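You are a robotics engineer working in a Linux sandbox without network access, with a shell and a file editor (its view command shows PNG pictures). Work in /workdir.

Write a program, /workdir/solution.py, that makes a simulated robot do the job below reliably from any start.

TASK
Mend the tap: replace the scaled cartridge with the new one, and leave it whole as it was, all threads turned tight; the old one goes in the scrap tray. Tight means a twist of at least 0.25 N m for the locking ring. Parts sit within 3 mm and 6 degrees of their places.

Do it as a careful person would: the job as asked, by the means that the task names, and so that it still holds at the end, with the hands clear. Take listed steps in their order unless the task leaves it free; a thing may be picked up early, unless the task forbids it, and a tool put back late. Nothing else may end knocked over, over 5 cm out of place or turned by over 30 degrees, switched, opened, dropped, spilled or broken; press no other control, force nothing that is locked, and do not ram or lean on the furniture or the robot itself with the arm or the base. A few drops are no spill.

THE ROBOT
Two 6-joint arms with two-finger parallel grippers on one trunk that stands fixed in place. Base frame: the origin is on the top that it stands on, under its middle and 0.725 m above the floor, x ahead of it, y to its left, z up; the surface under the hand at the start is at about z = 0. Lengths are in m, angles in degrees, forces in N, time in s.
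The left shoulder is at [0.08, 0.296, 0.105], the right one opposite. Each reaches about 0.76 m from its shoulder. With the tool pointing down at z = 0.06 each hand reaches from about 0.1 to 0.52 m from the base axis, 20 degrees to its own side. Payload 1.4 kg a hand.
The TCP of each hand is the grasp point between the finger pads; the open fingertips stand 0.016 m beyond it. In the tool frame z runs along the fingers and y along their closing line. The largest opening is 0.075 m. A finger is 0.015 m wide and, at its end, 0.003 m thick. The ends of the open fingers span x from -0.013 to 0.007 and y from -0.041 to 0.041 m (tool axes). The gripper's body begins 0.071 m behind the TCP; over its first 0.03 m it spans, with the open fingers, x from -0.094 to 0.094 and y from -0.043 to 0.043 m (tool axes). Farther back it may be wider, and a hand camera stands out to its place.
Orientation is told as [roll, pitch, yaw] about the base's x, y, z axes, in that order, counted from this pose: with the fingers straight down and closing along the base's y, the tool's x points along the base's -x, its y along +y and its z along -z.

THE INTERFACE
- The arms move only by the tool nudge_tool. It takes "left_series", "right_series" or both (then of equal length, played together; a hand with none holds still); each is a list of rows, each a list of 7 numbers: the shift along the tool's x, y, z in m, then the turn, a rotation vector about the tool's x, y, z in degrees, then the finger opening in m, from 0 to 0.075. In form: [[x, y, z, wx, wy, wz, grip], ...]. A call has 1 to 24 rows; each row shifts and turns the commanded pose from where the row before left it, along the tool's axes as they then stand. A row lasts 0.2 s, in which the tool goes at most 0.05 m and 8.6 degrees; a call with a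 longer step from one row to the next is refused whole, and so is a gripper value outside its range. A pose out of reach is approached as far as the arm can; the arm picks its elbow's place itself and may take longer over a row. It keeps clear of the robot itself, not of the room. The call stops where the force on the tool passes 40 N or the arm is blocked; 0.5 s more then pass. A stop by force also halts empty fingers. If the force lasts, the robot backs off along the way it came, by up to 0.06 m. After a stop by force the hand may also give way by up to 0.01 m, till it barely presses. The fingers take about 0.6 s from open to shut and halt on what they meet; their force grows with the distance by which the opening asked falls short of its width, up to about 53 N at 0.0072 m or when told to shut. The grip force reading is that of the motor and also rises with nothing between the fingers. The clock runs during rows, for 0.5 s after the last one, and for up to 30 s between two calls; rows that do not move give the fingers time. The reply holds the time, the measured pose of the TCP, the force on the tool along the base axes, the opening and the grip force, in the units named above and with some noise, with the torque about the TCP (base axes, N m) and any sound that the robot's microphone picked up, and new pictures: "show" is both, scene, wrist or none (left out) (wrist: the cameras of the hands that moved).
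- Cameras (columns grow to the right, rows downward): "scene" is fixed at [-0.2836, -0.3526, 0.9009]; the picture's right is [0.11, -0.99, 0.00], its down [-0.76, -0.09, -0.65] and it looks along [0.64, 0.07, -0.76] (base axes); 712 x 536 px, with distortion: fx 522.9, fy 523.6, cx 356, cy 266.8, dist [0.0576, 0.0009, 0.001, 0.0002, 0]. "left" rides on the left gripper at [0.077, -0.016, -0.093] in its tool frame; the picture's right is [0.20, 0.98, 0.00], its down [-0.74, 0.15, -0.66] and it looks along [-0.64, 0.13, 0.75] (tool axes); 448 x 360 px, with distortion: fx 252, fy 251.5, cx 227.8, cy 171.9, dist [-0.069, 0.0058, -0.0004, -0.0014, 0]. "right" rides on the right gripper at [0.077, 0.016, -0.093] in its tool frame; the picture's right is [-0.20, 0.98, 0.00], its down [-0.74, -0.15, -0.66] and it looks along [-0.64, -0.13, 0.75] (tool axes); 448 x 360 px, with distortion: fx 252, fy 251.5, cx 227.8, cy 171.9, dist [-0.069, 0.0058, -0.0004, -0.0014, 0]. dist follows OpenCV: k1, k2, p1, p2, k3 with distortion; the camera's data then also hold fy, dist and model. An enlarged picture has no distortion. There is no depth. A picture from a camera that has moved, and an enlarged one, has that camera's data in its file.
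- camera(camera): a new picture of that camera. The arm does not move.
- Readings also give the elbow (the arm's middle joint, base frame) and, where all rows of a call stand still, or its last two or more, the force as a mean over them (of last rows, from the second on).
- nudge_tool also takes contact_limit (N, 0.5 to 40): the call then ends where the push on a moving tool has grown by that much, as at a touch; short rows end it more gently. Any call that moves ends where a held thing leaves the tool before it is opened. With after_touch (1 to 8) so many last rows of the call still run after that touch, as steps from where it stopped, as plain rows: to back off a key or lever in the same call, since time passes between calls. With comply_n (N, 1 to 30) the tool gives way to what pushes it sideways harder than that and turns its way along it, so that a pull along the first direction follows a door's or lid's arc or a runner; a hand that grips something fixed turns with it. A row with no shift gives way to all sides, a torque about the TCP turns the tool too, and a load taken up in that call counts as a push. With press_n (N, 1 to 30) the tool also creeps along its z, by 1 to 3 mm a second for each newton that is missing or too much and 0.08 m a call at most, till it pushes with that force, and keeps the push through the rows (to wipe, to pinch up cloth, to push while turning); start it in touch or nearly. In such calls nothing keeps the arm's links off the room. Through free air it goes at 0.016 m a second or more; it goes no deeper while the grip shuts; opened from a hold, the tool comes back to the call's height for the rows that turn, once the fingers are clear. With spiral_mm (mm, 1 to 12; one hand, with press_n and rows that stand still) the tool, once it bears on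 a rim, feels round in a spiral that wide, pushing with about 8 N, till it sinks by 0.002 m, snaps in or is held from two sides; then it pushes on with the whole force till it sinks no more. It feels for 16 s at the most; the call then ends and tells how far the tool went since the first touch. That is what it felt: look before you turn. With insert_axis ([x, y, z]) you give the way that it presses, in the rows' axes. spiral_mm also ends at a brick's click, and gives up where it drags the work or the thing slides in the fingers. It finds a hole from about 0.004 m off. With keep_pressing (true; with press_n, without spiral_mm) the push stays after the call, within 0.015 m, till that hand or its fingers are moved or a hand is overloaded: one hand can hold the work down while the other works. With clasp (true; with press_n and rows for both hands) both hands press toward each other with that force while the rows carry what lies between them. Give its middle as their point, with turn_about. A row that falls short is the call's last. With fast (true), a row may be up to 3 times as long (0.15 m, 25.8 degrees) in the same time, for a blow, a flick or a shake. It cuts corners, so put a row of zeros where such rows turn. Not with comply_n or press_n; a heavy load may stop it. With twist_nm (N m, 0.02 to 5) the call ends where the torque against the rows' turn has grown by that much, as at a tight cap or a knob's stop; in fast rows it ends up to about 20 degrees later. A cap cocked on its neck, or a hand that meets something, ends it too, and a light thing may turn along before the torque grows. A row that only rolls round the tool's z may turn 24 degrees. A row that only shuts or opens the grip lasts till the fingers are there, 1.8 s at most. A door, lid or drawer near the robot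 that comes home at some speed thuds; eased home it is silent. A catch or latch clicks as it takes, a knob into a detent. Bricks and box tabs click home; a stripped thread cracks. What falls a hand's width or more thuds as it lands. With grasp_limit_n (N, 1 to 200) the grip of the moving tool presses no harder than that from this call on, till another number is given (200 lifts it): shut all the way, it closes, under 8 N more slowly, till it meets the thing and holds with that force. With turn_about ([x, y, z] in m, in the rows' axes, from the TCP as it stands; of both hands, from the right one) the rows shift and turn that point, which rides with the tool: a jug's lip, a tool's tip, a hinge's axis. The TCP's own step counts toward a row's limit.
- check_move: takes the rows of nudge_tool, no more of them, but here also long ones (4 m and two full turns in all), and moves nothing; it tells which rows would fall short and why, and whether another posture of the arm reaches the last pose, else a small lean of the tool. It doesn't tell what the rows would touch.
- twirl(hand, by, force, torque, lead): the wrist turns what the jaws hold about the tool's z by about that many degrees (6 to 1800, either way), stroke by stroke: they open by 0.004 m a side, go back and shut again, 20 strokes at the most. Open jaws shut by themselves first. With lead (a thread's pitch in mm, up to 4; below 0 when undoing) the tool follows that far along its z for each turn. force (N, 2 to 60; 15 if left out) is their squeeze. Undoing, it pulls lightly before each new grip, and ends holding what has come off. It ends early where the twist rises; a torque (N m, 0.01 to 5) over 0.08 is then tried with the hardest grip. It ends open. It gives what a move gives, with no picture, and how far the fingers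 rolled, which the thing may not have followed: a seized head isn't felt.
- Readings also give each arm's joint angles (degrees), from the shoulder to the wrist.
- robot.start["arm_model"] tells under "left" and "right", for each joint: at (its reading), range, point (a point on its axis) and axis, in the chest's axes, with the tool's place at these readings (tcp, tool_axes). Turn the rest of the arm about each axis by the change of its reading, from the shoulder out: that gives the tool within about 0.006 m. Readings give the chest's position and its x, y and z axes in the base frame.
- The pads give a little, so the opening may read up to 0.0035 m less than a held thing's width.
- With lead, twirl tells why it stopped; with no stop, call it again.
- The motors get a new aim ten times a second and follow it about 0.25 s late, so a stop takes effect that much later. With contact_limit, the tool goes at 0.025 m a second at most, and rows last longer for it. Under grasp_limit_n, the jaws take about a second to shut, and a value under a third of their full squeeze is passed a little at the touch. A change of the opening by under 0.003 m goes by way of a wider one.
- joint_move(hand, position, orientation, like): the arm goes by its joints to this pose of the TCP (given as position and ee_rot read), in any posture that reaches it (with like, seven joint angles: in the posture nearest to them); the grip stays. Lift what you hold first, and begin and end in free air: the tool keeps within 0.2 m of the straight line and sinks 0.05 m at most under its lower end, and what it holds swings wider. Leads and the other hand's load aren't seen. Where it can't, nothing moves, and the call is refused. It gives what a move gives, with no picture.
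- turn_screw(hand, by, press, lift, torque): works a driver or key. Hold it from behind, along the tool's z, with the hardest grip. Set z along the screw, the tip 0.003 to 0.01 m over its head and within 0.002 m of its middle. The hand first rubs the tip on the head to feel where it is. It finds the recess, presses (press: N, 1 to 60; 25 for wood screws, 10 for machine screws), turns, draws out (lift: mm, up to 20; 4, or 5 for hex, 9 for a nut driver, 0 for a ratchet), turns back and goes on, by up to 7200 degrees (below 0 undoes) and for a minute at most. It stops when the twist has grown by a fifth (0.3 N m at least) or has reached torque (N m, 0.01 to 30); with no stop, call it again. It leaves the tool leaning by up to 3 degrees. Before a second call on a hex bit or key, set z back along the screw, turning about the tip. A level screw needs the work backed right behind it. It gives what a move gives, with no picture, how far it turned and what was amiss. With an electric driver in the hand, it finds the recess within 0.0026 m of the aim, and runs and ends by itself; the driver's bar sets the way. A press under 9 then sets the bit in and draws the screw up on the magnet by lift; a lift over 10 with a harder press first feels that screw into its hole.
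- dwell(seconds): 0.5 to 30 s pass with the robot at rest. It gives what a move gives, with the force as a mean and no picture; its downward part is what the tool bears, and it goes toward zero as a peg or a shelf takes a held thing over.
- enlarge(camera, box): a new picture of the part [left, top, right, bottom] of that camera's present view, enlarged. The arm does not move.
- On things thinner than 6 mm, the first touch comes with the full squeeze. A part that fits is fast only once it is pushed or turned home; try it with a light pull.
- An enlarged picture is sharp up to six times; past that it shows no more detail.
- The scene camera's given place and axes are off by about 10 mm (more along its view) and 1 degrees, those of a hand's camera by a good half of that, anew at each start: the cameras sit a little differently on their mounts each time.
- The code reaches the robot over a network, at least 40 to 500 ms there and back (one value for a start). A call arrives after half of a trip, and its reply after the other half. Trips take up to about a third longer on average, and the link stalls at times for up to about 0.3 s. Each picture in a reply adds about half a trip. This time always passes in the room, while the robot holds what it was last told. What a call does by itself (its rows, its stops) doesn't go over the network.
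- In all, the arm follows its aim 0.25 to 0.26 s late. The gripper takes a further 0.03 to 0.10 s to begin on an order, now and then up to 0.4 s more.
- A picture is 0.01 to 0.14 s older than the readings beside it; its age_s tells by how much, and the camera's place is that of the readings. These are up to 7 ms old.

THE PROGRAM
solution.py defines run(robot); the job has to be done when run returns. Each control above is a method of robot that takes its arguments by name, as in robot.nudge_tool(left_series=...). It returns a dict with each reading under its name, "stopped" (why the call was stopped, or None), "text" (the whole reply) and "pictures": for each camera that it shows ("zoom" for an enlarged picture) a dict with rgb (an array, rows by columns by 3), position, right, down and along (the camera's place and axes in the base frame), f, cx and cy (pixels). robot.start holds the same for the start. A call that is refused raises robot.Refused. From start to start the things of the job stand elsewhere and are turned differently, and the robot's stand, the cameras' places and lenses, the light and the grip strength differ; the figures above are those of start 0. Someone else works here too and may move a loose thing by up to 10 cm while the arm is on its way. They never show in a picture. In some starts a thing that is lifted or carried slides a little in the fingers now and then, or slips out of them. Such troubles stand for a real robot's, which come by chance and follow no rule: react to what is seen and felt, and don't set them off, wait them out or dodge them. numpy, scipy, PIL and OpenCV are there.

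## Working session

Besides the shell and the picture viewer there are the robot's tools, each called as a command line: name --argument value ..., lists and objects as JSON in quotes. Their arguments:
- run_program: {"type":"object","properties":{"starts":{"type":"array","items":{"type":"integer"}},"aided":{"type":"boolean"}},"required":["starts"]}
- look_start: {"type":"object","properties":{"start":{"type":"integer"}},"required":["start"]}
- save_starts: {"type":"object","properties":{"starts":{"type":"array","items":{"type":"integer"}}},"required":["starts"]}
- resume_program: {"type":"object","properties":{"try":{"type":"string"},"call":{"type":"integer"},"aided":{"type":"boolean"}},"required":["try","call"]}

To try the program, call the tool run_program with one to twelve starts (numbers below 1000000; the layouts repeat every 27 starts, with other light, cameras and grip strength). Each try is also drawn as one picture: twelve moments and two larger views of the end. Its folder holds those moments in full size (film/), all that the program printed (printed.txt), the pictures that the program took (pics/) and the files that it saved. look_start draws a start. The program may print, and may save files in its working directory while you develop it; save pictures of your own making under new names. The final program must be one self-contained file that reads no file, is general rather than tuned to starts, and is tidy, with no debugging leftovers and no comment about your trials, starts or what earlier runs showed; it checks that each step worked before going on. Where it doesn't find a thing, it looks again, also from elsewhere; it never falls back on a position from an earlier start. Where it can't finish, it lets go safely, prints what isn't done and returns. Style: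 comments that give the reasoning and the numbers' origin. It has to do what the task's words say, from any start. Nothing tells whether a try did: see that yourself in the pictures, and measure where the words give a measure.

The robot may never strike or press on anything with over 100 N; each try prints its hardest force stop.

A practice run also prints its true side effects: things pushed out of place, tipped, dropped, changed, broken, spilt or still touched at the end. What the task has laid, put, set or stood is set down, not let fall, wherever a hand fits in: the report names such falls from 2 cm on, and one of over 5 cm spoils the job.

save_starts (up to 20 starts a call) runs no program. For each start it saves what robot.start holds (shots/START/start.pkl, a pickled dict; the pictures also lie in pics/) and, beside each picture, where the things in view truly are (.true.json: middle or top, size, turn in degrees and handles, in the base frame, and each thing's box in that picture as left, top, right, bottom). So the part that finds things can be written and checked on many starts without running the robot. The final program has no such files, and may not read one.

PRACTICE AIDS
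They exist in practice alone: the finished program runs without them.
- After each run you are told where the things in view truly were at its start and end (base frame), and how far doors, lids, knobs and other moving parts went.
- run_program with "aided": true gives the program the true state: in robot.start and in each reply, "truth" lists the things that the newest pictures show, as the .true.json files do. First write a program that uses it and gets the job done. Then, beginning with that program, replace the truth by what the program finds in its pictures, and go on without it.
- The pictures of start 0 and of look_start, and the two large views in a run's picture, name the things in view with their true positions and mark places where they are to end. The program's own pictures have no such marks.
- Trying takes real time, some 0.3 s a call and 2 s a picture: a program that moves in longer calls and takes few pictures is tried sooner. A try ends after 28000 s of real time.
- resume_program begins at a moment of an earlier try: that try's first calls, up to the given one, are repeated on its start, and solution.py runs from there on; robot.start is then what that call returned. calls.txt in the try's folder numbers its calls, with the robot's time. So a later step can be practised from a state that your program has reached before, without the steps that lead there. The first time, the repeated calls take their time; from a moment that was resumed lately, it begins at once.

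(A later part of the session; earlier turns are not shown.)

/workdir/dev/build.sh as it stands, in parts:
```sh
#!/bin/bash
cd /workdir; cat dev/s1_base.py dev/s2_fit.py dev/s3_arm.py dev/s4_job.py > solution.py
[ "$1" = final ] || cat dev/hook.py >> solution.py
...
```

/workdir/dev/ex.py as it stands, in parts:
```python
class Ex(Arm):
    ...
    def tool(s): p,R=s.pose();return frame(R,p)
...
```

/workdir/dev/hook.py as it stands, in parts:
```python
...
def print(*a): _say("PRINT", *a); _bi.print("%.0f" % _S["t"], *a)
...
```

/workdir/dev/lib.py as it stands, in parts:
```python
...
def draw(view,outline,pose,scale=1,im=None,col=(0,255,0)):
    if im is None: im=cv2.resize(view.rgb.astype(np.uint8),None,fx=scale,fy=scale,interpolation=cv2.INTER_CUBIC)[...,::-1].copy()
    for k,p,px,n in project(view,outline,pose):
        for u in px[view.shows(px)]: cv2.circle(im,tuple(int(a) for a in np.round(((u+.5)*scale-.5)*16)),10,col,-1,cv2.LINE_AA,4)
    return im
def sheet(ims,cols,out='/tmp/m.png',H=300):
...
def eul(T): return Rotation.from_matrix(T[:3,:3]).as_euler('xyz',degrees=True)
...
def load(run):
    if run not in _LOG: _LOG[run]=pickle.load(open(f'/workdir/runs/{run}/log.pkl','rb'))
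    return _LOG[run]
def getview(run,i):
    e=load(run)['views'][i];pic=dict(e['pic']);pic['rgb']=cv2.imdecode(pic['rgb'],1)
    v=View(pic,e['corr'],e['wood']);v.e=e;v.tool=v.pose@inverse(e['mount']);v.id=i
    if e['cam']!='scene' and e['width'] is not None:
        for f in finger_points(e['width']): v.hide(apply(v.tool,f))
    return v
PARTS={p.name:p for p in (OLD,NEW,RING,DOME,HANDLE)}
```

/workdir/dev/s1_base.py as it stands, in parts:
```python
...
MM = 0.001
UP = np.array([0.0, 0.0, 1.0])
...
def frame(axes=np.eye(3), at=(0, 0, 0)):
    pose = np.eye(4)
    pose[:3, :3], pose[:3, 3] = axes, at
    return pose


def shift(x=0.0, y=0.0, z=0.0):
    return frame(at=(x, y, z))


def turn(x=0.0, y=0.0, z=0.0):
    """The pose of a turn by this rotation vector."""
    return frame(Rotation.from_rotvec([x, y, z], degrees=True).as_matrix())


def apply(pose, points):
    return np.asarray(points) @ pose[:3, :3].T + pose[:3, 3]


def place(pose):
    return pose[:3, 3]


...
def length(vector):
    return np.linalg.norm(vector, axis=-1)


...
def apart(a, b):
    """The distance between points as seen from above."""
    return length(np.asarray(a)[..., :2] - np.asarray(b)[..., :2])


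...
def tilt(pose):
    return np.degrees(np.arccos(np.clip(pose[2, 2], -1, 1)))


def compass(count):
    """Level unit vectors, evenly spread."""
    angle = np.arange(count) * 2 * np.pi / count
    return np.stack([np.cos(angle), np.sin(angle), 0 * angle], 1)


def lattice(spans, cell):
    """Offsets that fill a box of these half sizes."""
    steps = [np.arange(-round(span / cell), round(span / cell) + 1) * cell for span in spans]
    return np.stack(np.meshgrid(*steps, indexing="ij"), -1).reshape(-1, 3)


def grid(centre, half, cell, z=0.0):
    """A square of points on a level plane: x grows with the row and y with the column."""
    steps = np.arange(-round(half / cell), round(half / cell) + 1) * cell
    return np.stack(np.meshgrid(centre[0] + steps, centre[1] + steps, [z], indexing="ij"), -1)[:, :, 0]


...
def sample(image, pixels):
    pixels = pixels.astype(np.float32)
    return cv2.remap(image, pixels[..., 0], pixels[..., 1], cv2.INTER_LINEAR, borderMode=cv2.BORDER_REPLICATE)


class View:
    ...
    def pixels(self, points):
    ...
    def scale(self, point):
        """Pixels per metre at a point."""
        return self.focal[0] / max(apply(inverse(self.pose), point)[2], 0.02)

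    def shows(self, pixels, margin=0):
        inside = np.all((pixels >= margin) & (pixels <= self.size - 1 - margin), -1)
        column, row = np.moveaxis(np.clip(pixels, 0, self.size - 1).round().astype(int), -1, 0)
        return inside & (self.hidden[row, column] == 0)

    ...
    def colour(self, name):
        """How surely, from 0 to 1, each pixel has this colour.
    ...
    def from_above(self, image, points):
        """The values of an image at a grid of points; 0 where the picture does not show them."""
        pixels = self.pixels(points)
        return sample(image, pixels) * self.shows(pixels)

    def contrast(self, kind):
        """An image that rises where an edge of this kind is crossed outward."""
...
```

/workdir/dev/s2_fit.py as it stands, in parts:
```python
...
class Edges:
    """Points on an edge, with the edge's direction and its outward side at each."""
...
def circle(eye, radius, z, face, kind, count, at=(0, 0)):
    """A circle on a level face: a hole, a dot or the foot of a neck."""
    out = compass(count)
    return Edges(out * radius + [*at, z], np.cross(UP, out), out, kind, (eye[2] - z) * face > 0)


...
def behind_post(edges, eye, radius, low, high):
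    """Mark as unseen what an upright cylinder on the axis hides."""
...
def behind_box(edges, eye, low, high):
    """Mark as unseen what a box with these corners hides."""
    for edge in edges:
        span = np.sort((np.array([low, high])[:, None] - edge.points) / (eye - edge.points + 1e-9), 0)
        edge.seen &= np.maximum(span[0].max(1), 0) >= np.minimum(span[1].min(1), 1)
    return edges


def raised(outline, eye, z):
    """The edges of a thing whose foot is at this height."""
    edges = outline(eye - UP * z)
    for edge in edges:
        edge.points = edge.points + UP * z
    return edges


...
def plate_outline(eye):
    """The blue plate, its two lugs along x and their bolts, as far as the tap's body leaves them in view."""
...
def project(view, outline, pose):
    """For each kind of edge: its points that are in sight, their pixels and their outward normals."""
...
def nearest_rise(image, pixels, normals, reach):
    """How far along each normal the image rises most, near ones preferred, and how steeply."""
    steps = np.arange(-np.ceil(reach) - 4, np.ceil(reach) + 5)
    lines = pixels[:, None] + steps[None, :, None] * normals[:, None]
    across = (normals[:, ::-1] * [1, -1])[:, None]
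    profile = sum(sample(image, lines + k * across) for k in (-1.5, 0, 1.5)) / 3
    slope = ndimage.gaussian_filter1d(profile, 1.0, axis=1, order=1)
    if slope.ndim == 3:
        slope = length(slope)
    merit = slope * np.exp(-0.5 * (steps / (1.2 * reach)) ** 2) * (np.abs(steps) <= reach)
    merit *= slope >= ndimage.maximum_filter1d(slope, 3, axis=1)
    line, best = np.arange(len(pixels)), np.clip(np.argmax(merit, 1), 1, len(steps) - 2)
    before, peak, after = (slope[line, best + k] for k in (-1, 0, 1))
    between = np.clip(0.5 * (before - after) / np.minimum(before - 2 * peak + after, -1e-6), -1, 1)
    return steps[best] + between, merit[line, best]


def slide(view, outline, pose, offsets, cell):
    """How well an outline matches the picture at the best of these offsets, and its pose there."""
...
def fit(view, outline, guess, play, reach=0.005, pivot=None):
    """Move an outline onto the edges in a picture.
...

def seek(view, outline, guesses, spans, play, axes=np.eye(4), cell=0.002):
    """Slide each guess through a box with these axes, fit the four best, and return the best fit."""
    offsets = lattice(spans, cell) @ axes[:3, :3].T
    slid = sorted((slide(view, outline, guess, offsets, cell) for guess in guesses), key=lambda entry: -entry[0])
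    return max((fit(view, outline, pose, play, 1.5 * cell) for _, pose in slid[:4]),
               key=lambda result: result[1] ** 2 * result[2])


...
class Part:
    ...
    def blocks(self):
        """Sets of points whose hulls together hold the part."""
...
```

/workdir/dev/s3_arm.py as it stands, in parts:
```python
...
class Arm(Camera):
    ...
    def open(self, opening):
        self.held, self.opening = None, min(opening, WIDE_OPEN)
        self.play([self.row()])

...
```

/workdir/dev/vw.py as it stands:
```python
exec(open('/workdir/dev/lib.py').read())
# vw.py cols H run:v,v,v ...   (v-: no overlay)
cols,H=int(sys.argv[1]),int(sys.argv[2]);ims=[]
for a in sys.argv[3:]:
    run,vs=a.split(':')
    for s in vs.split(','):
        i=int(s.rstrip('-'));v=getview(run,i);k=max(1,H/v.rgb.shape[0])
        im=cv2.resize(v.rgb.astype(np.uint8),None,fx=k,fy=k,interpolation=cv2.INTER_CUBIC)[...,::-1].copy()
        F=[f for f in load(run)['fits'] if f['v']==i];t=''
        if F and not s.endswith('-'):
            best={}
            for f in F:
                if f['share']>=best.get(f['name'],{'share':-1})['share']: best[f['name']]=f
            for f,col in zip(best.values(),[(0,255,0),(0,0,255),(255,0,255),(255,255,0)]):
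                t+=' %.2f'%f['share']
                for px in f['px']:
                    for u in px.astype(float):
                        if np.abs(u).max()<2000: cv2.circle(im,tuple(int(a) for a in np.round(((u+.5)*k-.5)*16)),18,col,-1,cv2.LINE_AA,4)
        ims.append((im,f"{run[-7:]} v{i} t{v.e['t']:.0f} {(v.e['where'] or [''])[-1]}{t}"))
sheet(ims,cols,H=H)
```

View /tmp/m.png

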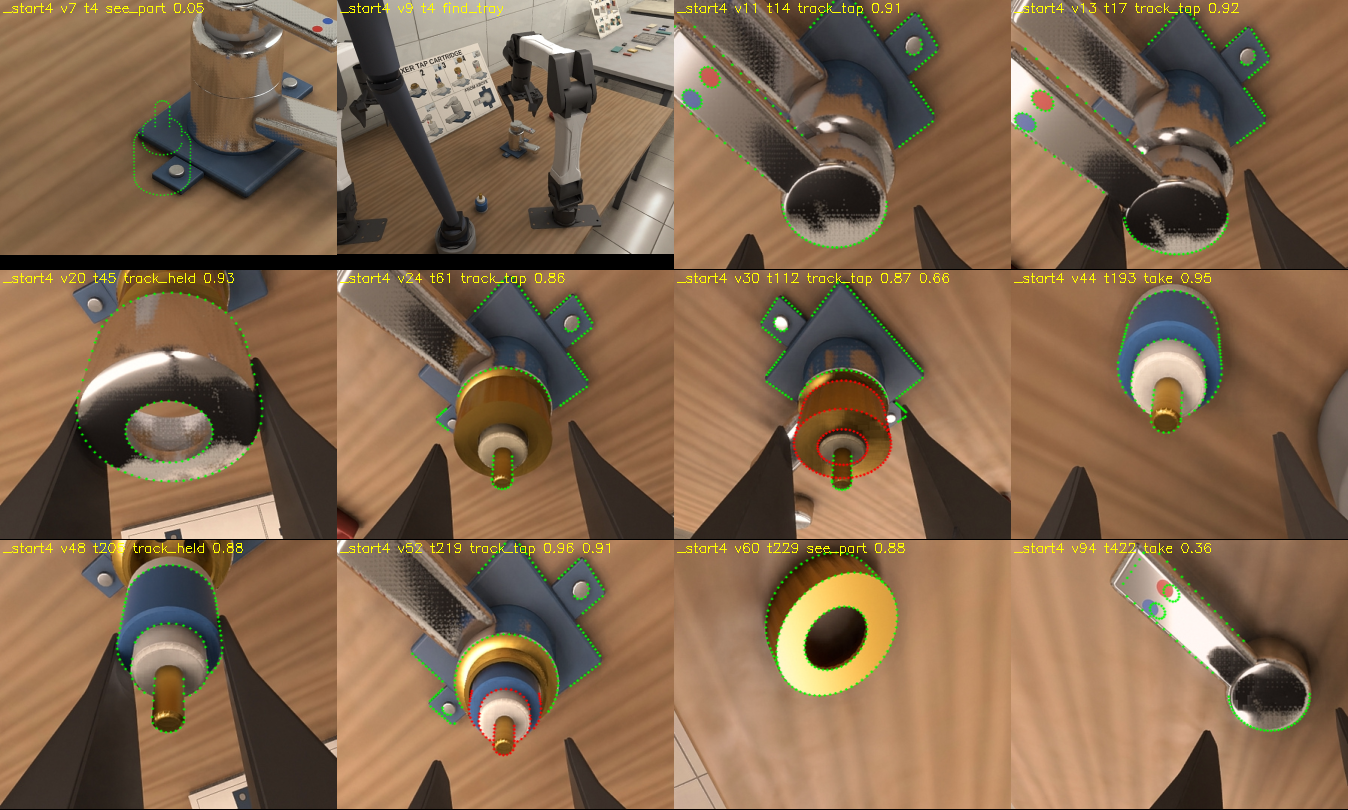

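```bash
cd /workdir; python3 - <<'E'
import re
s=open('dev/s2_fit.py').read()
head=s[:s.index('def seek(')]
head=head.replace('''def raised(outline, eye, z):
    """The edges of a thing whose foot is at this height."""
    edges = outline(eye - UP * z)
    for edge in edges:
        edge.points = edge.points + UP * z
    return edges
''','''def placed(outline, eye, pose):
    """The edges of a thing that has this pose on another."""
    axes, at = pose[:3, :3], place(pose) / MM
    return [Edges(edge.points @ axes.T + at, edge.along @ axes.T, edge.outward @ axes.T, edge.kind, edge.seen)
            for edge in outline((eye - at) @ axes)]
''')
tail='''def merit(result):
    """Of two fits the better one has the larger share of its points on edges, and more of them."""
    _, share, count = result
    return share ** 2 * count


def seek(view, outline, guesses, spans, play, axes=np.eye(4), cell=0.002):
    """Slide each guess through a box with these axes, fit the four best, and return the best fit."""
    offsets = lattice(spans, cell) @ axes[:3, :3].T
    slid = sorted((slide(view, outline, guess, offsets, cell) for guess in guesses), key=lambda entry: -entry[0])
    return max((fit(view, outline, pose, play, 1.5 * cell, frame(axes[:3, :3], place(pose))) for _, pose in slid[:4]),
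               key=merit)


# ---------------------------------------------------------------------------- the parts

def around(pose, radius, height):
    """Points on a cylinder that stands at this pose."""
    foot = compass(24) * radius
    return apply(pose, np.vstack([foot, foot + UP * height]))


class Part:
    """A part of the tap. Its frame is at the middle of its foot; sizes are given in millimetres.

    posts: upright cylinders (y, radius, low, high) that together hold it, the gripped one first.
    grip: the TCP's height over the foot, such that the fingertips, 16 mm lower, stay clear of
    the table and of the spout. seat: the foot's height on the tap. entry: the foot's height
    where the part begins to be guided. falls: the tilts at which it can lie when toppled.
    """

    def __init__(self, name, outline, posts, grip, seat, entry, falls):
        self.name, self.outline, self.falls = name, outline, falls
        self.grip, self.seat, self.entry = grip * MM, seat * MM, entry * MM
        self.blocks = [around(shift(0, y, low), radius, high - low) for y, radius, low, high in np.array(posts) * MM]
        self.points, self.middle = np.vstack(self.blocks), self.blocks[0].mean(0)
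        self.radius, self.height = posts[0][1] * MM, self.points[:, 2].max()

    def resting(self, turned, spot):
        """The pose in which the part, turned so, rests on the table with its middle over a spot."""
        lowest = apply(turned, self.points)[:, 2].min()
        return shift(*spot - [*apply(turned, self.middle)[:2], lowest]) @ turned

    def turns(self, tilts):
        """The ways in which it can be turned at these tilts, as far as they look different."""
        return [turn(z=yaw) @ turn(y=angle) for angle in tilts
                for yaw in range(0, 360, 6 if self is HANDLE else 15 if angle == 90 else 360)]


CARTRIDGE = dict(posts=[(0, 17.5, 0, 36), (0, 12, 36, 46), (0, 4.5, 46, 66)], grip=39, seat=42, entry=62, falls=[90])
OLD = Part("scaled cartridge", old_cartridge_outline, **CARTRIDGE)
NEW = Part("new cartridge", new_cartridge_outline, **CARTRIDGE)
RING = Part("locking ring", ring_outline, [(0, 25, 0, 26)], grip=22, seat=54, entry=67, falls=[90, 180])
DOME = Part("cover dome", dome_outline, [(0, 28.5, 0, 36)], grip=24, seat=52, entry=82, falls=[90, 180])
HANDLE = Part("handle", handle_outline, [(0, 22, 0, 26)] + [(y, 14, 16, 26) for y in (-33, -50, -67)],
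              grip=22, seat=89, entry=108, falls=[180])


def tap_outline(stack, doubtful=None):
    """The outline of the tap with parts on it at these poses; a doubtful one only hides."""
    def outline(eye):
        edges = plate_outline(eye)
        if DOME not in stack:
            edges.append(circle(eye, 28, 52, 1, "brass", 64))
            behind_post(edges, eye, 22, 53, 63)  # the thread
        for part, pose in stack.items():
            behind_post(edges, eye, part.radius / MM + 2, pose[2, 3] / MM, (pose[2, 3] + part.height) / MM + 2)
        if HANDLE in stack:
            behind_box(edges, eye, (-14, -81, 104), (14, 0, 117))
        # A feature high on the axis pins down the tilt far better than the flat plate does.
        top = HANDLE if HANDLE in stack else next(iter(stack), doubtful)
        if top is not doubtful:
            shown = handle_outline if top is HANDLE else stem_outline if RING in stack else neck_outline
            edges += placed(shown, eye, stack[top])
        return edges
    return outline


# ---------------------------------------------------------------------------- searching

def peaks(score, spacing, least, count):
    """The cells of the highest local maxima."""
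    cells = np.argwhere((score >= ndimage.maximum_filter(score, spacing)) & (score > least))
    return [tuple(cell) for cell in sorted(cells, key=lambda cell: -score[tuple(cell)])[:count]]


TABLE_CELL = 0.005
TABLE = grid((0.25, 0), 0.85, TABLE_CELL)  # all that the arms can reach


def blue_spots(view):
    """Places on the table with something blue. The leaflet's drawings have no wood round them."""
    blue, wood = (view.from_above(view.colour(name), TABLE + UP * 0.01) for name in ("blue", "wood"))
    blue, wood = ndimage.gaussian_filter(blue, 2.0), ndimage.uniform_filter(wood, 25)
    return [TABLE[cell] for cell in peaks(blue * (wood > 0.15), 9, 0.12, 5)]


def odd_spots(view):
    """Places with a small patch that is unlike the table or the tray round it."""
    ground = np.maximum(view.colour("wood"), view.colour("red"))
    odd, ground = (view.from_above(image, TABLE + UP * 0.02) for image in (1 - ground, ground))
    patch = ndimage.gaussian_filter(odd, 2.0) - ndimage.uniform_filter(odd, 19)
    return [TABLE[cell] for cell in peaks(patch * (ndimage.uniform_filter(ground, 19) > 0.4), 9, 0.1, 30)]


def guess_tap(view, near):
    """Where about this place the plate's shape best matches the blue; it may be half a turn off."""
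    cell = 0.002
    area = grid(near, 0.16, cell, 0.005)
    image = view.from_above(view.colour("blue") - 0.5 * view.colour("wood"), area).astype(np.float32)
    spots = grid((0, 0), 0.084, cell).reshape(-1, 3)
    best = (-np.inf, None)
    for yaw in range(0, 360, 6):
        local = apply(turn(z=-yaw), spots) / MM
        x, y = np.abs(local[:, :2]).T
        outside = np.minimum(np.maximum(x - 45, y - 45), np.maximum(x - 67, y - 12))
        # Chrome mirrors both blue and wood, so what lies behind the tap tells nothing.
        marks = [Edges(local + UP * 5, UP, UP, "blue", outside < 14)]
        eye = apply(turn(z=-yaw), view.eye - near) / MM
        behind_box(behind_post(marks, eye, 29, 0, 110), eye, (-15, -100, 20), (15, 0, 116))
        pattern = (np.where(outside < 0, 1, -0.5) * marks[0].seen).reshape(-1, int(len(spots) ** 0.5))
        score = cv2.matchTemplate(image, pattern.astype(np.float32), cv2.TM_CCORR) / np.abs(pattern).sum() ** 0.5
        row, column = np.array(np.unravel_index(np.argmax(score), score.shape)) + len(pattern) // 2
        if score.max() > best[0]:
            best = (score.max(), shift(*area[row, column, :2]) @ turn(z=yaw))
    return best[1]


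def measure_tap(view, guess, stack):
    """Fit the whole tap to a rough guess. Returns its pose, or None if the picture does not bear it out."""
    fits = []
    for flip in (0, 180):  # the plate is alike both ways round: the handle decides
        guesses = [guess @ turn(z=flip + yaw) for yaw in (-8, 0, 8)]
        pose = seek(view, tap_outline(stack, HANDLE), guesses, (0.018, 0.018, 0), [0.012] * 3 + [3, 3, 6], cell=0.003)[0]
        fits.append(fit(view, tap_outline(stack), pose, [0.004] * 3 + [1.5] * 3, 0.004))
    pose, share, count = max(fits, key=lambda result: result[2])
    return pose if share > 0.5 and count > 50 else None


def has_colour(view, part, pose):
    """Tell the parts of like shape apart: only the ring is brass and only the new cartridge blue."""
    inside = np.vstack([part.middle + (part.blocks[0] - part.middle) * size for size in (0.6, 0.85)])
    name, owner = ("blue", NEW) if part in (OLD, NEW) else ("brass", RING)
    return (sample(view.colour(name), view.pixels(apply(pose, inside))[None]).mean() > 0.25) == (part is owner)


def measure_loose(view, part, spot, level):
    """Fit a part that stands or lies on the table within 3 cm of a spot. Returns its pose or None."""
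    def best(tilts, play):
        guesses = [part.resting(level @ turned, spot) for turned in part.turns(tilts)]
        return seek(view, part.outline, guesses, (0.03, 0.03, 0), [0.008] * 3 + play, level, 0.003)

    found = best([0], [2.5, 2.5, 4])
    if found[1] < 0.8:
        toppled = best(part.falls, [2.5, 2.5, 8])
        found = toppled if merit(toppled) > 1.3 * merit(found) else found
    pose, share, count = found
    return pose if share > 0.5 and count > 35 and has_colour(view, part, pose) else None


def find_tray(view):
    """The middle of the largest red patch on the table, and which share of the tray that is."""
    area = TABLE + UP * 0.015
    labels, count = ndimage.label(ndimage.binary_closing(view.from_above(view.colour("red"), area) > 0.5))
    if not count:
        return None, 0.0
    patch = area[labels == 1 + np.argmax(np.bincount(labels.ravel())[1:])][:, :2].astype(np.float32)
    middle, _, _ = cv2.minAreaRect(patch)
    return np.array([*middle, 0.0]), cv2.contourArea(cv2.convexHull(patch)) / (0.13 * 0.11)
'''
head=head.replace("    merit = slope * np.exp","    worth = slope * np.exp").replace("    merit *= slope >=","    worth *= slope >=").replace("np.argmax(merit, 1)","np.argmax(worth, 1)").replace("between, merit[line, best]","between, worth[line, best]")
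open('dev/s2_fit.py','w').write(head+tail)
E
cat > dev/u1.py <<'E'
exec(open('/workdir/dev/lib.py').read())
import os
STACK={p:shift(z=p.seat) for p in (OLD,RING,DOME,HANDLE)}
for run in sorted(os.listdir('/workdir/runs')):
    if run[:3] not in('013','014'): continue
    L=load(run); n=int(run.split('start')[1]); out=[]
    for i,e in enumerate(L['views'][:14]):
        if e['where'][-1:]==['see_tap']:
            j=max(k for k in range(i) if L['views'][k]['where'][-1:]!=['see_tap'] and L['views'][k]['cam']==e['cam'])
            wide=getview(run,j); v=getview(run,i)
            # the spot nearest the zoom's centre
            sp=min(blue_spots(wide),key=lambda s:length(v.pixels(s)-v.size/2))
            t=time.time(); g=guess_tap(wide,sp); P=measure_tap(v,g,STACK)
            if P is None: out.append(f"v{i}{e['cam'][0]} None"); continue
            sh=fit(v,tap_outline(STACK),P,[.001]*3+[.3]*3,.001)
            out.append(f"v{i}{e['cam'][0]} {place(P)*1000} {eul(P)[2]:.0f} {sh[1]:.2f}/{sh[2]} {time.time()-t:.1f}s")
    print(run[2:],*out,sep=' | ')
E
python3 dev/u1.py
```

```text
3_start0 | v1s [ 296.4 -118.1  -21.2] -45 0.79/166 2.7s | v4r [ 313.1 -105.9    8.8] -44 0.85/149 1.8s
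3_start10 | v1s [239.1 140.7   4.6] -89 0.68/128 2.2s | v4l [276.7 154.3   0.6] -86 0.79/126 1.8s
3_start14 | v1s [270.9 -83.5  -2.6] -44 0.86/170 2.3s | v4r [267.5 -94.7   1.6] -44 0.77/153 2.1s
3_start19 | v1s [ 283.3 -132.    -5.4] -45 0.86/180 2.7s | v4r [ 311.4 -118.2   -6.8] -50 0.84/152 2.0s | v7r [ 330.1 -123.6   -4.3] -50 0.67/117 2.0s | v10r [ 311.2 -115.    -5.5] -50 0.79/150 2.1s | v12s [ 282.5 -132.4   -3.6] -45 0.66/139 2.4s
3_start5 | v1s [ 320.1 -130.6   -2.5] -46 0.76/143 2.4s | v4r [ 295.1 -126.9   -0. ] -44 0.85/132 1.8s | v5r None | v6r [ 295.  -126.8    0. ] -44 0.85/132 2.1s
3_start9 | v1s [ 331.  -239.5   -7.7] -46 0.83/79 2.5s | v2s [ 329.3 -237.6   -8.9] -46 0.75/136 2.1s | v5r [ 332.2 -219.8    1.4] -45 0.80/137 2.0s
4_start0 | v1s [ 296.4 -118.2  -21.1] -45 0.79/166 1.9s | v4r [ 313.  -105.8    8.8] -44 0.85/149 1.4s
4_start1 | v1s None | v2s [ 242.9 -148.1   -2.9] -45 0.61/111 1.7s | v5r [ 263.5 -164.7   -0.3] -45 0.76/120 1.4s
4_start10 | v1s [239.  140.7   4.6] -89 0.67/127 1.8s | v4l [276.5 154.1   0.6] -86 0.79/126 1.4s
4_start11 | v1s [ 130.  -144.8   -9.4] 91 0.63/120 1.7s | v4r None | v5r [ 118.8 -126.9    4.9] 90 0.77/101 1.4s
4_start14 | v1s [270.9 -83.5  -2.6] -44 0.86/170 1.8s | v4r [267.5 -94.7   1.6] -44 0.77/154 1.4s
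4_start19 | v1s [ 283.3 -132.    -5.4] -45 0.86/181 1.7s | v4r [ 300.2 -131.1   -0.8] -49 0.84/149 1.4s
4_start2 | v1s None | v2s None | v5r [ 275.8 -148.2    4.9] -88 0.84/67 2.1s | v7r [ 278.1 -137.5    5.4] -88 0.86/139 1.8s
4_start3 | v1s [  66.8 -113.4   -2.7] 90 0.84/168 1.8s | v4r [ 68.4 -75.6  13.9] 93 0.79/96 1.7s | v8s [  66.8 -113.4   -2.7] 90 0.81/162 2.2s | v10r [ 68.3 -67.1  10.2] 93 0.81/101 1.6s
4_start4 | v1s [ 371.7 -201.8    9.1] -46 0.81/136 2.2s | v4r [ 374.8 -185.3    2.7] -44 0.86/141 1.9s
4_start5 | v1s [ 320.1 -130.6   -2.5] -46 0.76/143 2.2s | v4r [ 295.1 -126.8    0. ] -44 0.85/131 2.0s | v5r None | v6r [ 295.  -126.8   -0.1] -44 0.83/128 2.0s
4_start7 | v1s [ 393.7 -185.5   -2.1] -44 0.56/131 2.2s | v4r [ 372.9 -195.4    0.6] -44 0.85/93 1.8s | v5r None | v6r [ 372.9 -195.4    0.7] -44 0.85/96 1.9s | v8r [ 372.2 -196.8   -2.1] 135 0.77/96 2.1s | v10r [ 373.  -195.5    0.6] -44 0.79/120 1.8s
4_start9 | v1s [ 331.  -239.5   -7.7] -46 0.83/79 2.3s | v2s [ 329.3 -237.6   -8.9] -46 0.74/135 2.2s | v5r [ 332.2 -219.5    1.3] -45 0.81/140 1.7s
```

```bash
cd /workdir; python3 dev/vw.py 4 300 014_start7:4-,7-,8-,10- 014_start11:42-,43-,44-,45-
```

```text
(no output)
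```

View /tmp/m.png

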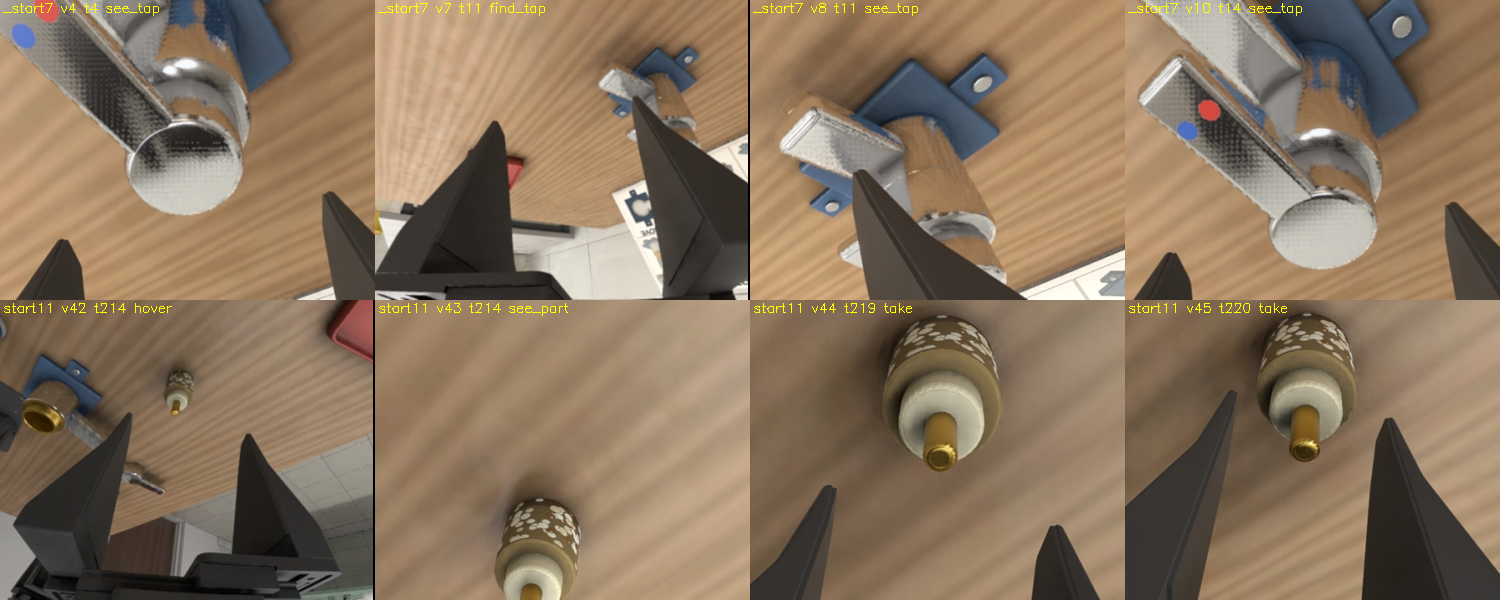

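```bash
cd /workdir; cat > dev/u2.py <<'E'
exec(open('/workdir/dev/lib.py').read())
import os
NAMES={'handle':'tap handle'}
for run in sorted(os.listdir('/workdir/runs')):
    if run[:3] not in('014',): continue
    L=load(run); out=[]
    for i,e in enumerate(L['views']):
        if e['where'][-2:]==['locate','hover']:
            F=[f for f in L['fits'] if i<f['v']<=i+2 and f['where'][-1]=='see_part' and f['share']>.45 and L['views'][f['v']]['where'][-1]=='see_part']
            if not F: out.append(f'v{i} -'); continue
            f=max(F,key=lambda f:f['share']); part=[p for p in PARTS.values() if p.outline.__name__==f['name']][0]
            wide=getview(run,i); sp=odd_spots(wide); d=[apart(s,place(f['pose'])) for s in sp]; k=int(np.argmin(d))
            v=getview(run,f['v']); t=time.time(); P=measure_loose(v,part,sp[k],np.eye(4)); t=time.time()-t
            r='None' if P is None else f"{length(place(P)-place(f['pose']))*1000:.1f}mm t{tilt(P):.0f} {fit(v,part.outline,P,[.001]*3+[.3]*3,.001)[1]:.2f}({f['share']:.2f})"
            out.append(f"v{i} {part.name[:3]} #{k}/{len(sp)} {d[k]*1000:.0f}mm {r} {t:.1f}s")
    print(run[4:],*out,sep=' | ')
E
python3 dev/u2.py
```

```text
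start0 | v40 new #0/13 12mm None 0.5s | v51 loc #0/9 17mm 0.1mm t4 0.90(0.90) 0.1s
start1 | v48 new #0/11 2mm 0.1mm t1 0.96(0.95) 0.1s | v59 loc #0/13 15mm 0.0mm t2 0.88(0.87) 0.1s | v79 cov #0/10 13mm 3.7mm t3 0.81(0.74) 0.1s | v90 han #0/11 5mm 3.7mm t0 0.78(0.52) 0.9s
start10 | v42 sca #12/25 11mm 0.3mm t2 0.58(0.64) 0.4s | v50 new #0/16 2mm 0.1mm t1 0.96(0.94) 0.1s
start11 | v42 sca #4/21 24mm 6.0mm t3 0.53(0.60) 0.5s
start14 | v40 new #0/15 8mm 0.0mm t1 0.94(0.95) 0.1s | v51 loc #1/17 18mm 0.0mm t2 0.88(0.88) 0.1s | v71 cov #0/12 14mm 4.6mm t2 0.84(0.83) 0.1s | v82 han #0/9 4mm 3.7mm t2 0.62(0.70) 1.0s
start19 | v40 new #0/17 1mm 0.2mm t0 0.91(0.91) 0.1s
start2 | v43 new #0/9 3mm 0.1mm t3 0.94(0.94) 0.1s | v51 new #0/14 11mm 4.2mm t2 0.91(0.98) 0.1s | v63 loc #2/15 16mm 0.1mm t2 0.88(0.88) 0.1s | v83 cov #7/12 9mm 0.6mm t2 0.68(0.72) 0.4s | v94 han #0/9 1mm 2.1mm t1 0.72(0.71) 1.0s
start3
start4 | v42 new #0/14 1mm 0.2mm t2 0.92(0.93) 0.1s | v53 loc #0/10 2mm None 0.1s | v56 loc #1/15 3mm 0.4mm t1 0.86(0.89) 0.1s | v59 loc #0/5 12mm 0.1mm t1 0.88(0.88) 0.1s | v79 cov #6/17 14mm 0.1mm t2 0.75(0.75) 0.3s | v92 han #0/15 2mm 0.4mm t3 0.61(0.68) 1.0s
start5 | v42 new #0/15 3mm 0.0mm t2 0.95(0.95) 0.1s | v53 loc #1/14 17mm 0.0mm t3 0.87(0.88) 0.1s | v75 cov #0/6 22mm 0.3mm t1 0.71(0.71) 0.3s
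start7 | v45 new #0/8 8mm 0.0mm t0 0.98(0.97) 0.1s | v56 loc #0/8 4mm 0.0mm t2 0.89(0.89) 0.1s | v59 loc #0/8 8mm 0.1mm t2 0.89(0.87) 0.1s | v62 loc #0/2 11mm 2.5mm t3 0.90(0.87) 0.1s | v82 cov #0/14 8mm 1.2mm t2 0.64(0.78) 0.3s | v93 han #0/15 1mm 6.0mm t0 0.85(0.56) 0.6s
start9
```

```bash
cd /workdir; cat > dev/u3.py <<'E'
exec(open('/workdir/dev/lib.py').read())
ims=[]
for a in sys.argv[3:]:
    run,vs=a.split(':')
    for i in map(int,vs.split(',')):
        L=load(run); v=getview(run,i); F=[f for f in L['fits'] if f['v']==i and f['name']!='outline']; f=F[0]
        part=[p for p in PARTS.values() if p.outline.__name__==f['name']][0]
        t=time.time()
        if v.e['where'][-1]=='track_held':
            g=[v.tool@turn(y=s)@v.e['hold']@turn(z=y) for s in (0,-10,10,-20,20) for y in ((0,-6,6) if part is HANDLE else (0,))]
            P,sh,c=seek(v,part.outline,g,(.006,0,.016),[.002,.0005,.002,.7,3,3],v.tool)
            x=inverse(v.tool)@P; txt=f"{place(x)*1000}"
        else:
            P,sh,c=seek(v,part.outline,[f['guess']@turn(z=y) for y in ((0,-5,5,-10,10) if part is HANDLE else (0,))],(.012,)*3,[.003]*3+[1.2,1.2,3]); txt=f"{place(P)*1000}"
        print(run,i,part.name,'%.2f/%d (old %.2f)'%(sh,c,f['share']),txt,eul(P),'%.1fs'%(time.time()-t))
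        ims.append((draw(v,part.outline,P,1.5),f'{run[-7:]} v{i} {sh:.2f}'))
sheet(ims,int(sys.argv[1]),H=int(sys.argv[2]))
E
python3 dev/u3.py 4 330 014_start1:92,93,94,95 014_start4:94,96,97,14 014_start7:95,97 014_start11:44,45
```

```text
014_start1 92 handle 0.78/77 (old 0.51) [ 313.1 -335.5    0.6] [ -2.   -0.6 -97.6] 0.3s
014_start1 93 handle 0.87/86 (old 0.46) [ 313.4 -335.6    1. ] [ -2.4  -0.6 -97.7] 0.3s
014_start1 94 handle 0.70/71 (old 0.31) [ 314.  -336.5    1. ] [ -2.1  -0.2 -97.9] 0.3sTraceback (most recent call last):
  File "/workdir/dev/u3.py", line 6, in <module>
    L=load(run); v=getview(run,i); F=[f for f in L['fits'] if f['v']==i and f['name']!='outline']; f=F[0]
                   ~~~~~~~^^^^^^^
  File "<string>", line 60, in getview
IndexError: list index out of range
```

View /tmp/m.png

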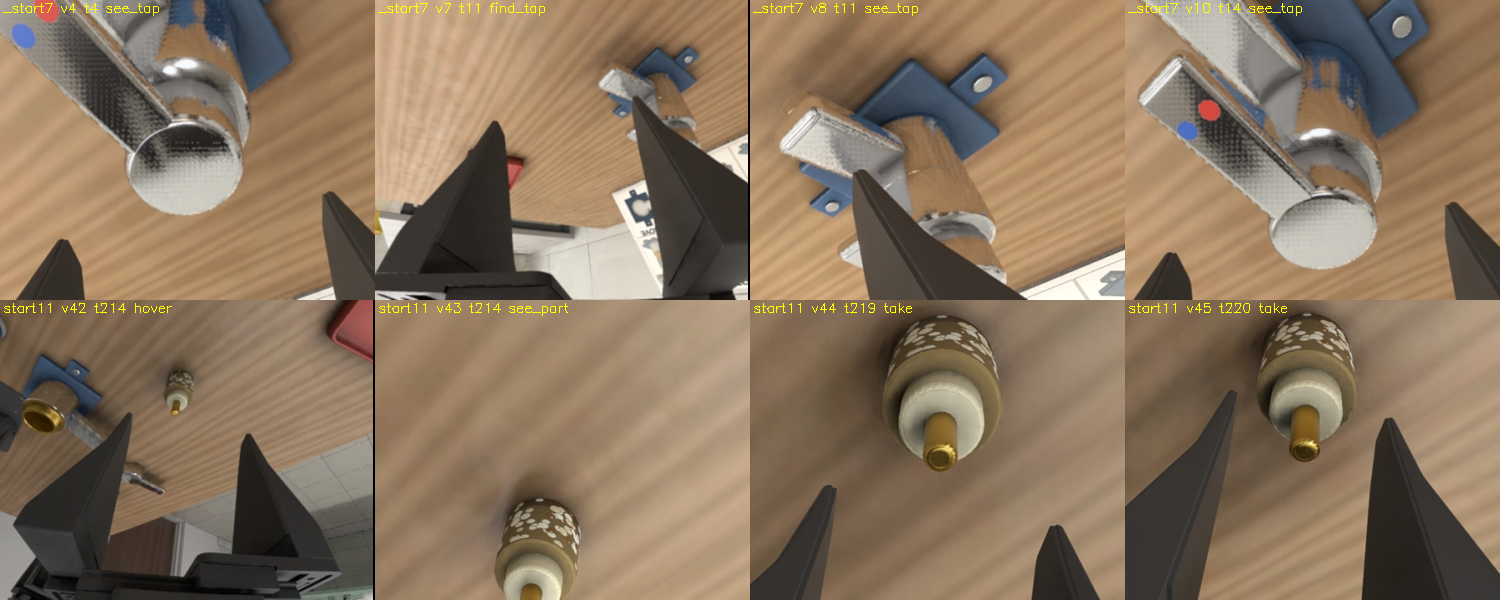

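```bash
cd /workdir; python3 dev/u3.py 4 330 014_start1:92,94 014_start4:94,96,97,14 014_start7:95,97 014_start11:44,45 014_start9:20 014_start0:53
```

```text
014_start1 92 handle 0.78/77 (old 0.51) [ 313.1 -335.5    0.6] [ -2.   -0.6 -97.6] 0.3s
014_start1 94 handle 0.70/71 (old 0.31) [ 314.  -336.5    1. ] [ -2.1  -0.2 -97.9] 0.3s
014_start4 94 handle 0.60/66 (old 0.36) [ 306.2 -384.7   -0.2] [  3.9   0.7 -78. ] 0.3s
014_start4 96 handle 0.58/64 (old 0.64) [ 305.3 -385.     0.4] [  3.7   0.1 -77.7] 0.3s
014_start4 97 handle 0.61/59 (old 0.59) [ 0.8  0.1 22. ] [  3.7  -0.1 -77.9] 0.2s
014_start4 14 handle 0.85/82 (old 0.85) [ 1.   0.  22.7] [  1.9   0.2 -45.1] 0.2s
014_start7 95 handle 0.47/44 (old 0.35) [221.8 -97.   -0.8] [-1.4  0.8 -8.7] 0.4s
014_start7 97 handle 0.70/71 (old 0.42) [220.1 -95.5   1.8] [-1.3  0.1 -8.2] 0.3s
014_start11 44 scaled cartridge 0.45/49 (old 0.41) [237.3 -23.5  -4.6] [-0. -1. -0.] 0.1s
014_start11 45 scaled cartridge 0.45/48 (old 0.34) [233.1 -22.9  -0.5] [-0.2 -0.7 -0. ] 0.1s
014_start9 20 cover dome 0.43/41 (old 0.14) [ 4.5  0.1 40.5] [ -0.5   4.1 -72.1] 0.1s
014_start0 53 locking ring 0.86/120 (old 0.07) [ 401.5 -267.3   -2.1] [-1.3 -3.3 -0. ] 0.2s
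```

View /tmp/m.png

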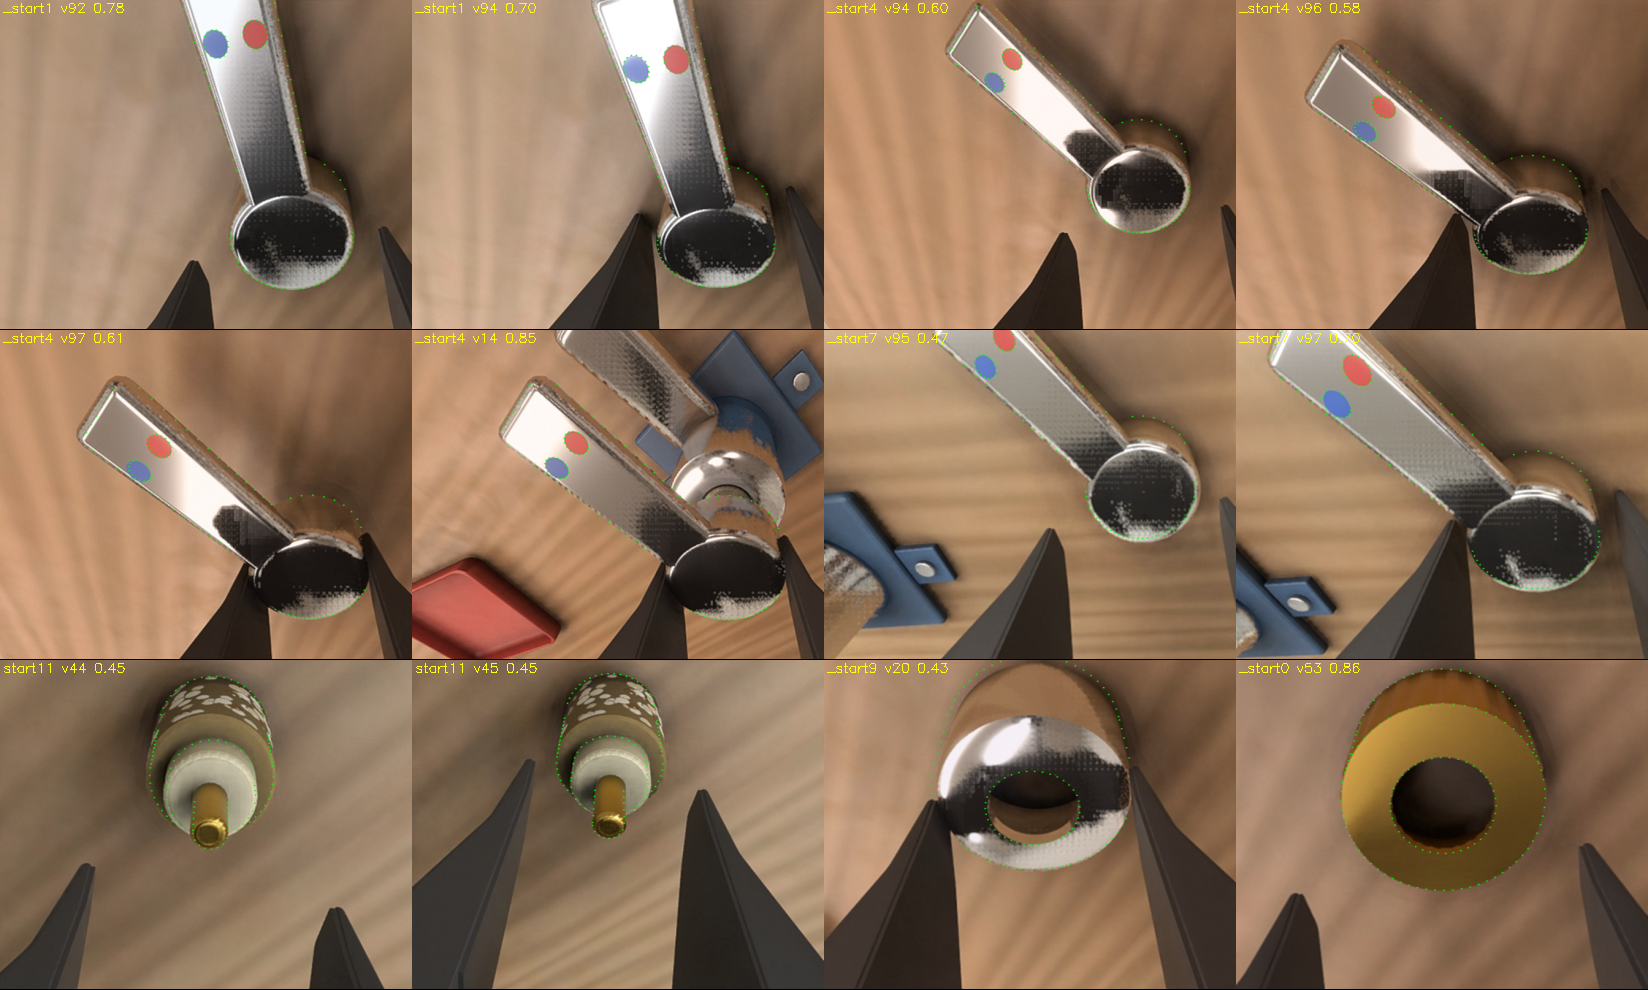

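```bash
cd /workdir; cat >> dev/lib.py <<'E'
def draw2(view,outline,pose,k=1.5):
    """green: on an edge, red: edge elsewhere, blue: no edge"""
    im=cv2.resize(view.rgb.astype(np.uint8),None,fx=k,fy=k,interpolation=cv2.INTER_CUBIC)[...,::-1].copy();sc=view.scale(place(pose))
    for kind,p,px,n in project(view,outline,pose):
        off,sl=nearest_rise(view.contrast(kind),px,n,max(1.5,.0007*sc))
        for u,o,s,m in zip(px,off,sl,view.shows(px,3)):
            if m: cv2.circle(im,tuple(int(a) for a in np.round(((u+.5)*k-.5)*16)),24,(255,80,0) if s<=1.5 else (0,255,0) if abs(o)<max(.7,.0003*sc) else (0,0,255),-1,cv2.LINE_AA,4)
    return im
E
sed -i 's/draw(v,part.outline,P,1.5)/draw2(v,part.outline,P,1.5)/' dev/u3.py; python3 dev/u3.py 3 440 014_start11:44 014_start10:44 014_start4:39 014_start7:95 014_start4:96 014_start9:20
```

```text
014_start11 44 scaled cartridge 0.45/49 (old 0.41) [237.3 -23.5  -4.6] [-0. -1. -0.] 0.1s
014_start10 44 scaled cartridge 0.62/66 (old 0.64) [147.1 -74.7   1.8] [-0.4 -0.7 -0. ] 0.1s
014_start4 39 scaled cartridge 0.51/42 (old 0.65) [15.8  0.2 36. ] [  1.4   1.1 -45.4] 0.3s
014_start7 95 handle 0.47/44 (old 0.35) [221.8 -97.   -0.8] [-1.4  0.8 -8.7] 0.4s
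014_start4 96 handle 0.58/64 (old 0.64) [ 305.3 -385.     0.4] [  3.7   0.1 -77.7] 0.3s
014_start9 20 cover dome 0.43/41 (old 0.14) [ 4.5  0.1 40.5] [ -0.5   4.1 -72.1] 0.1s
```

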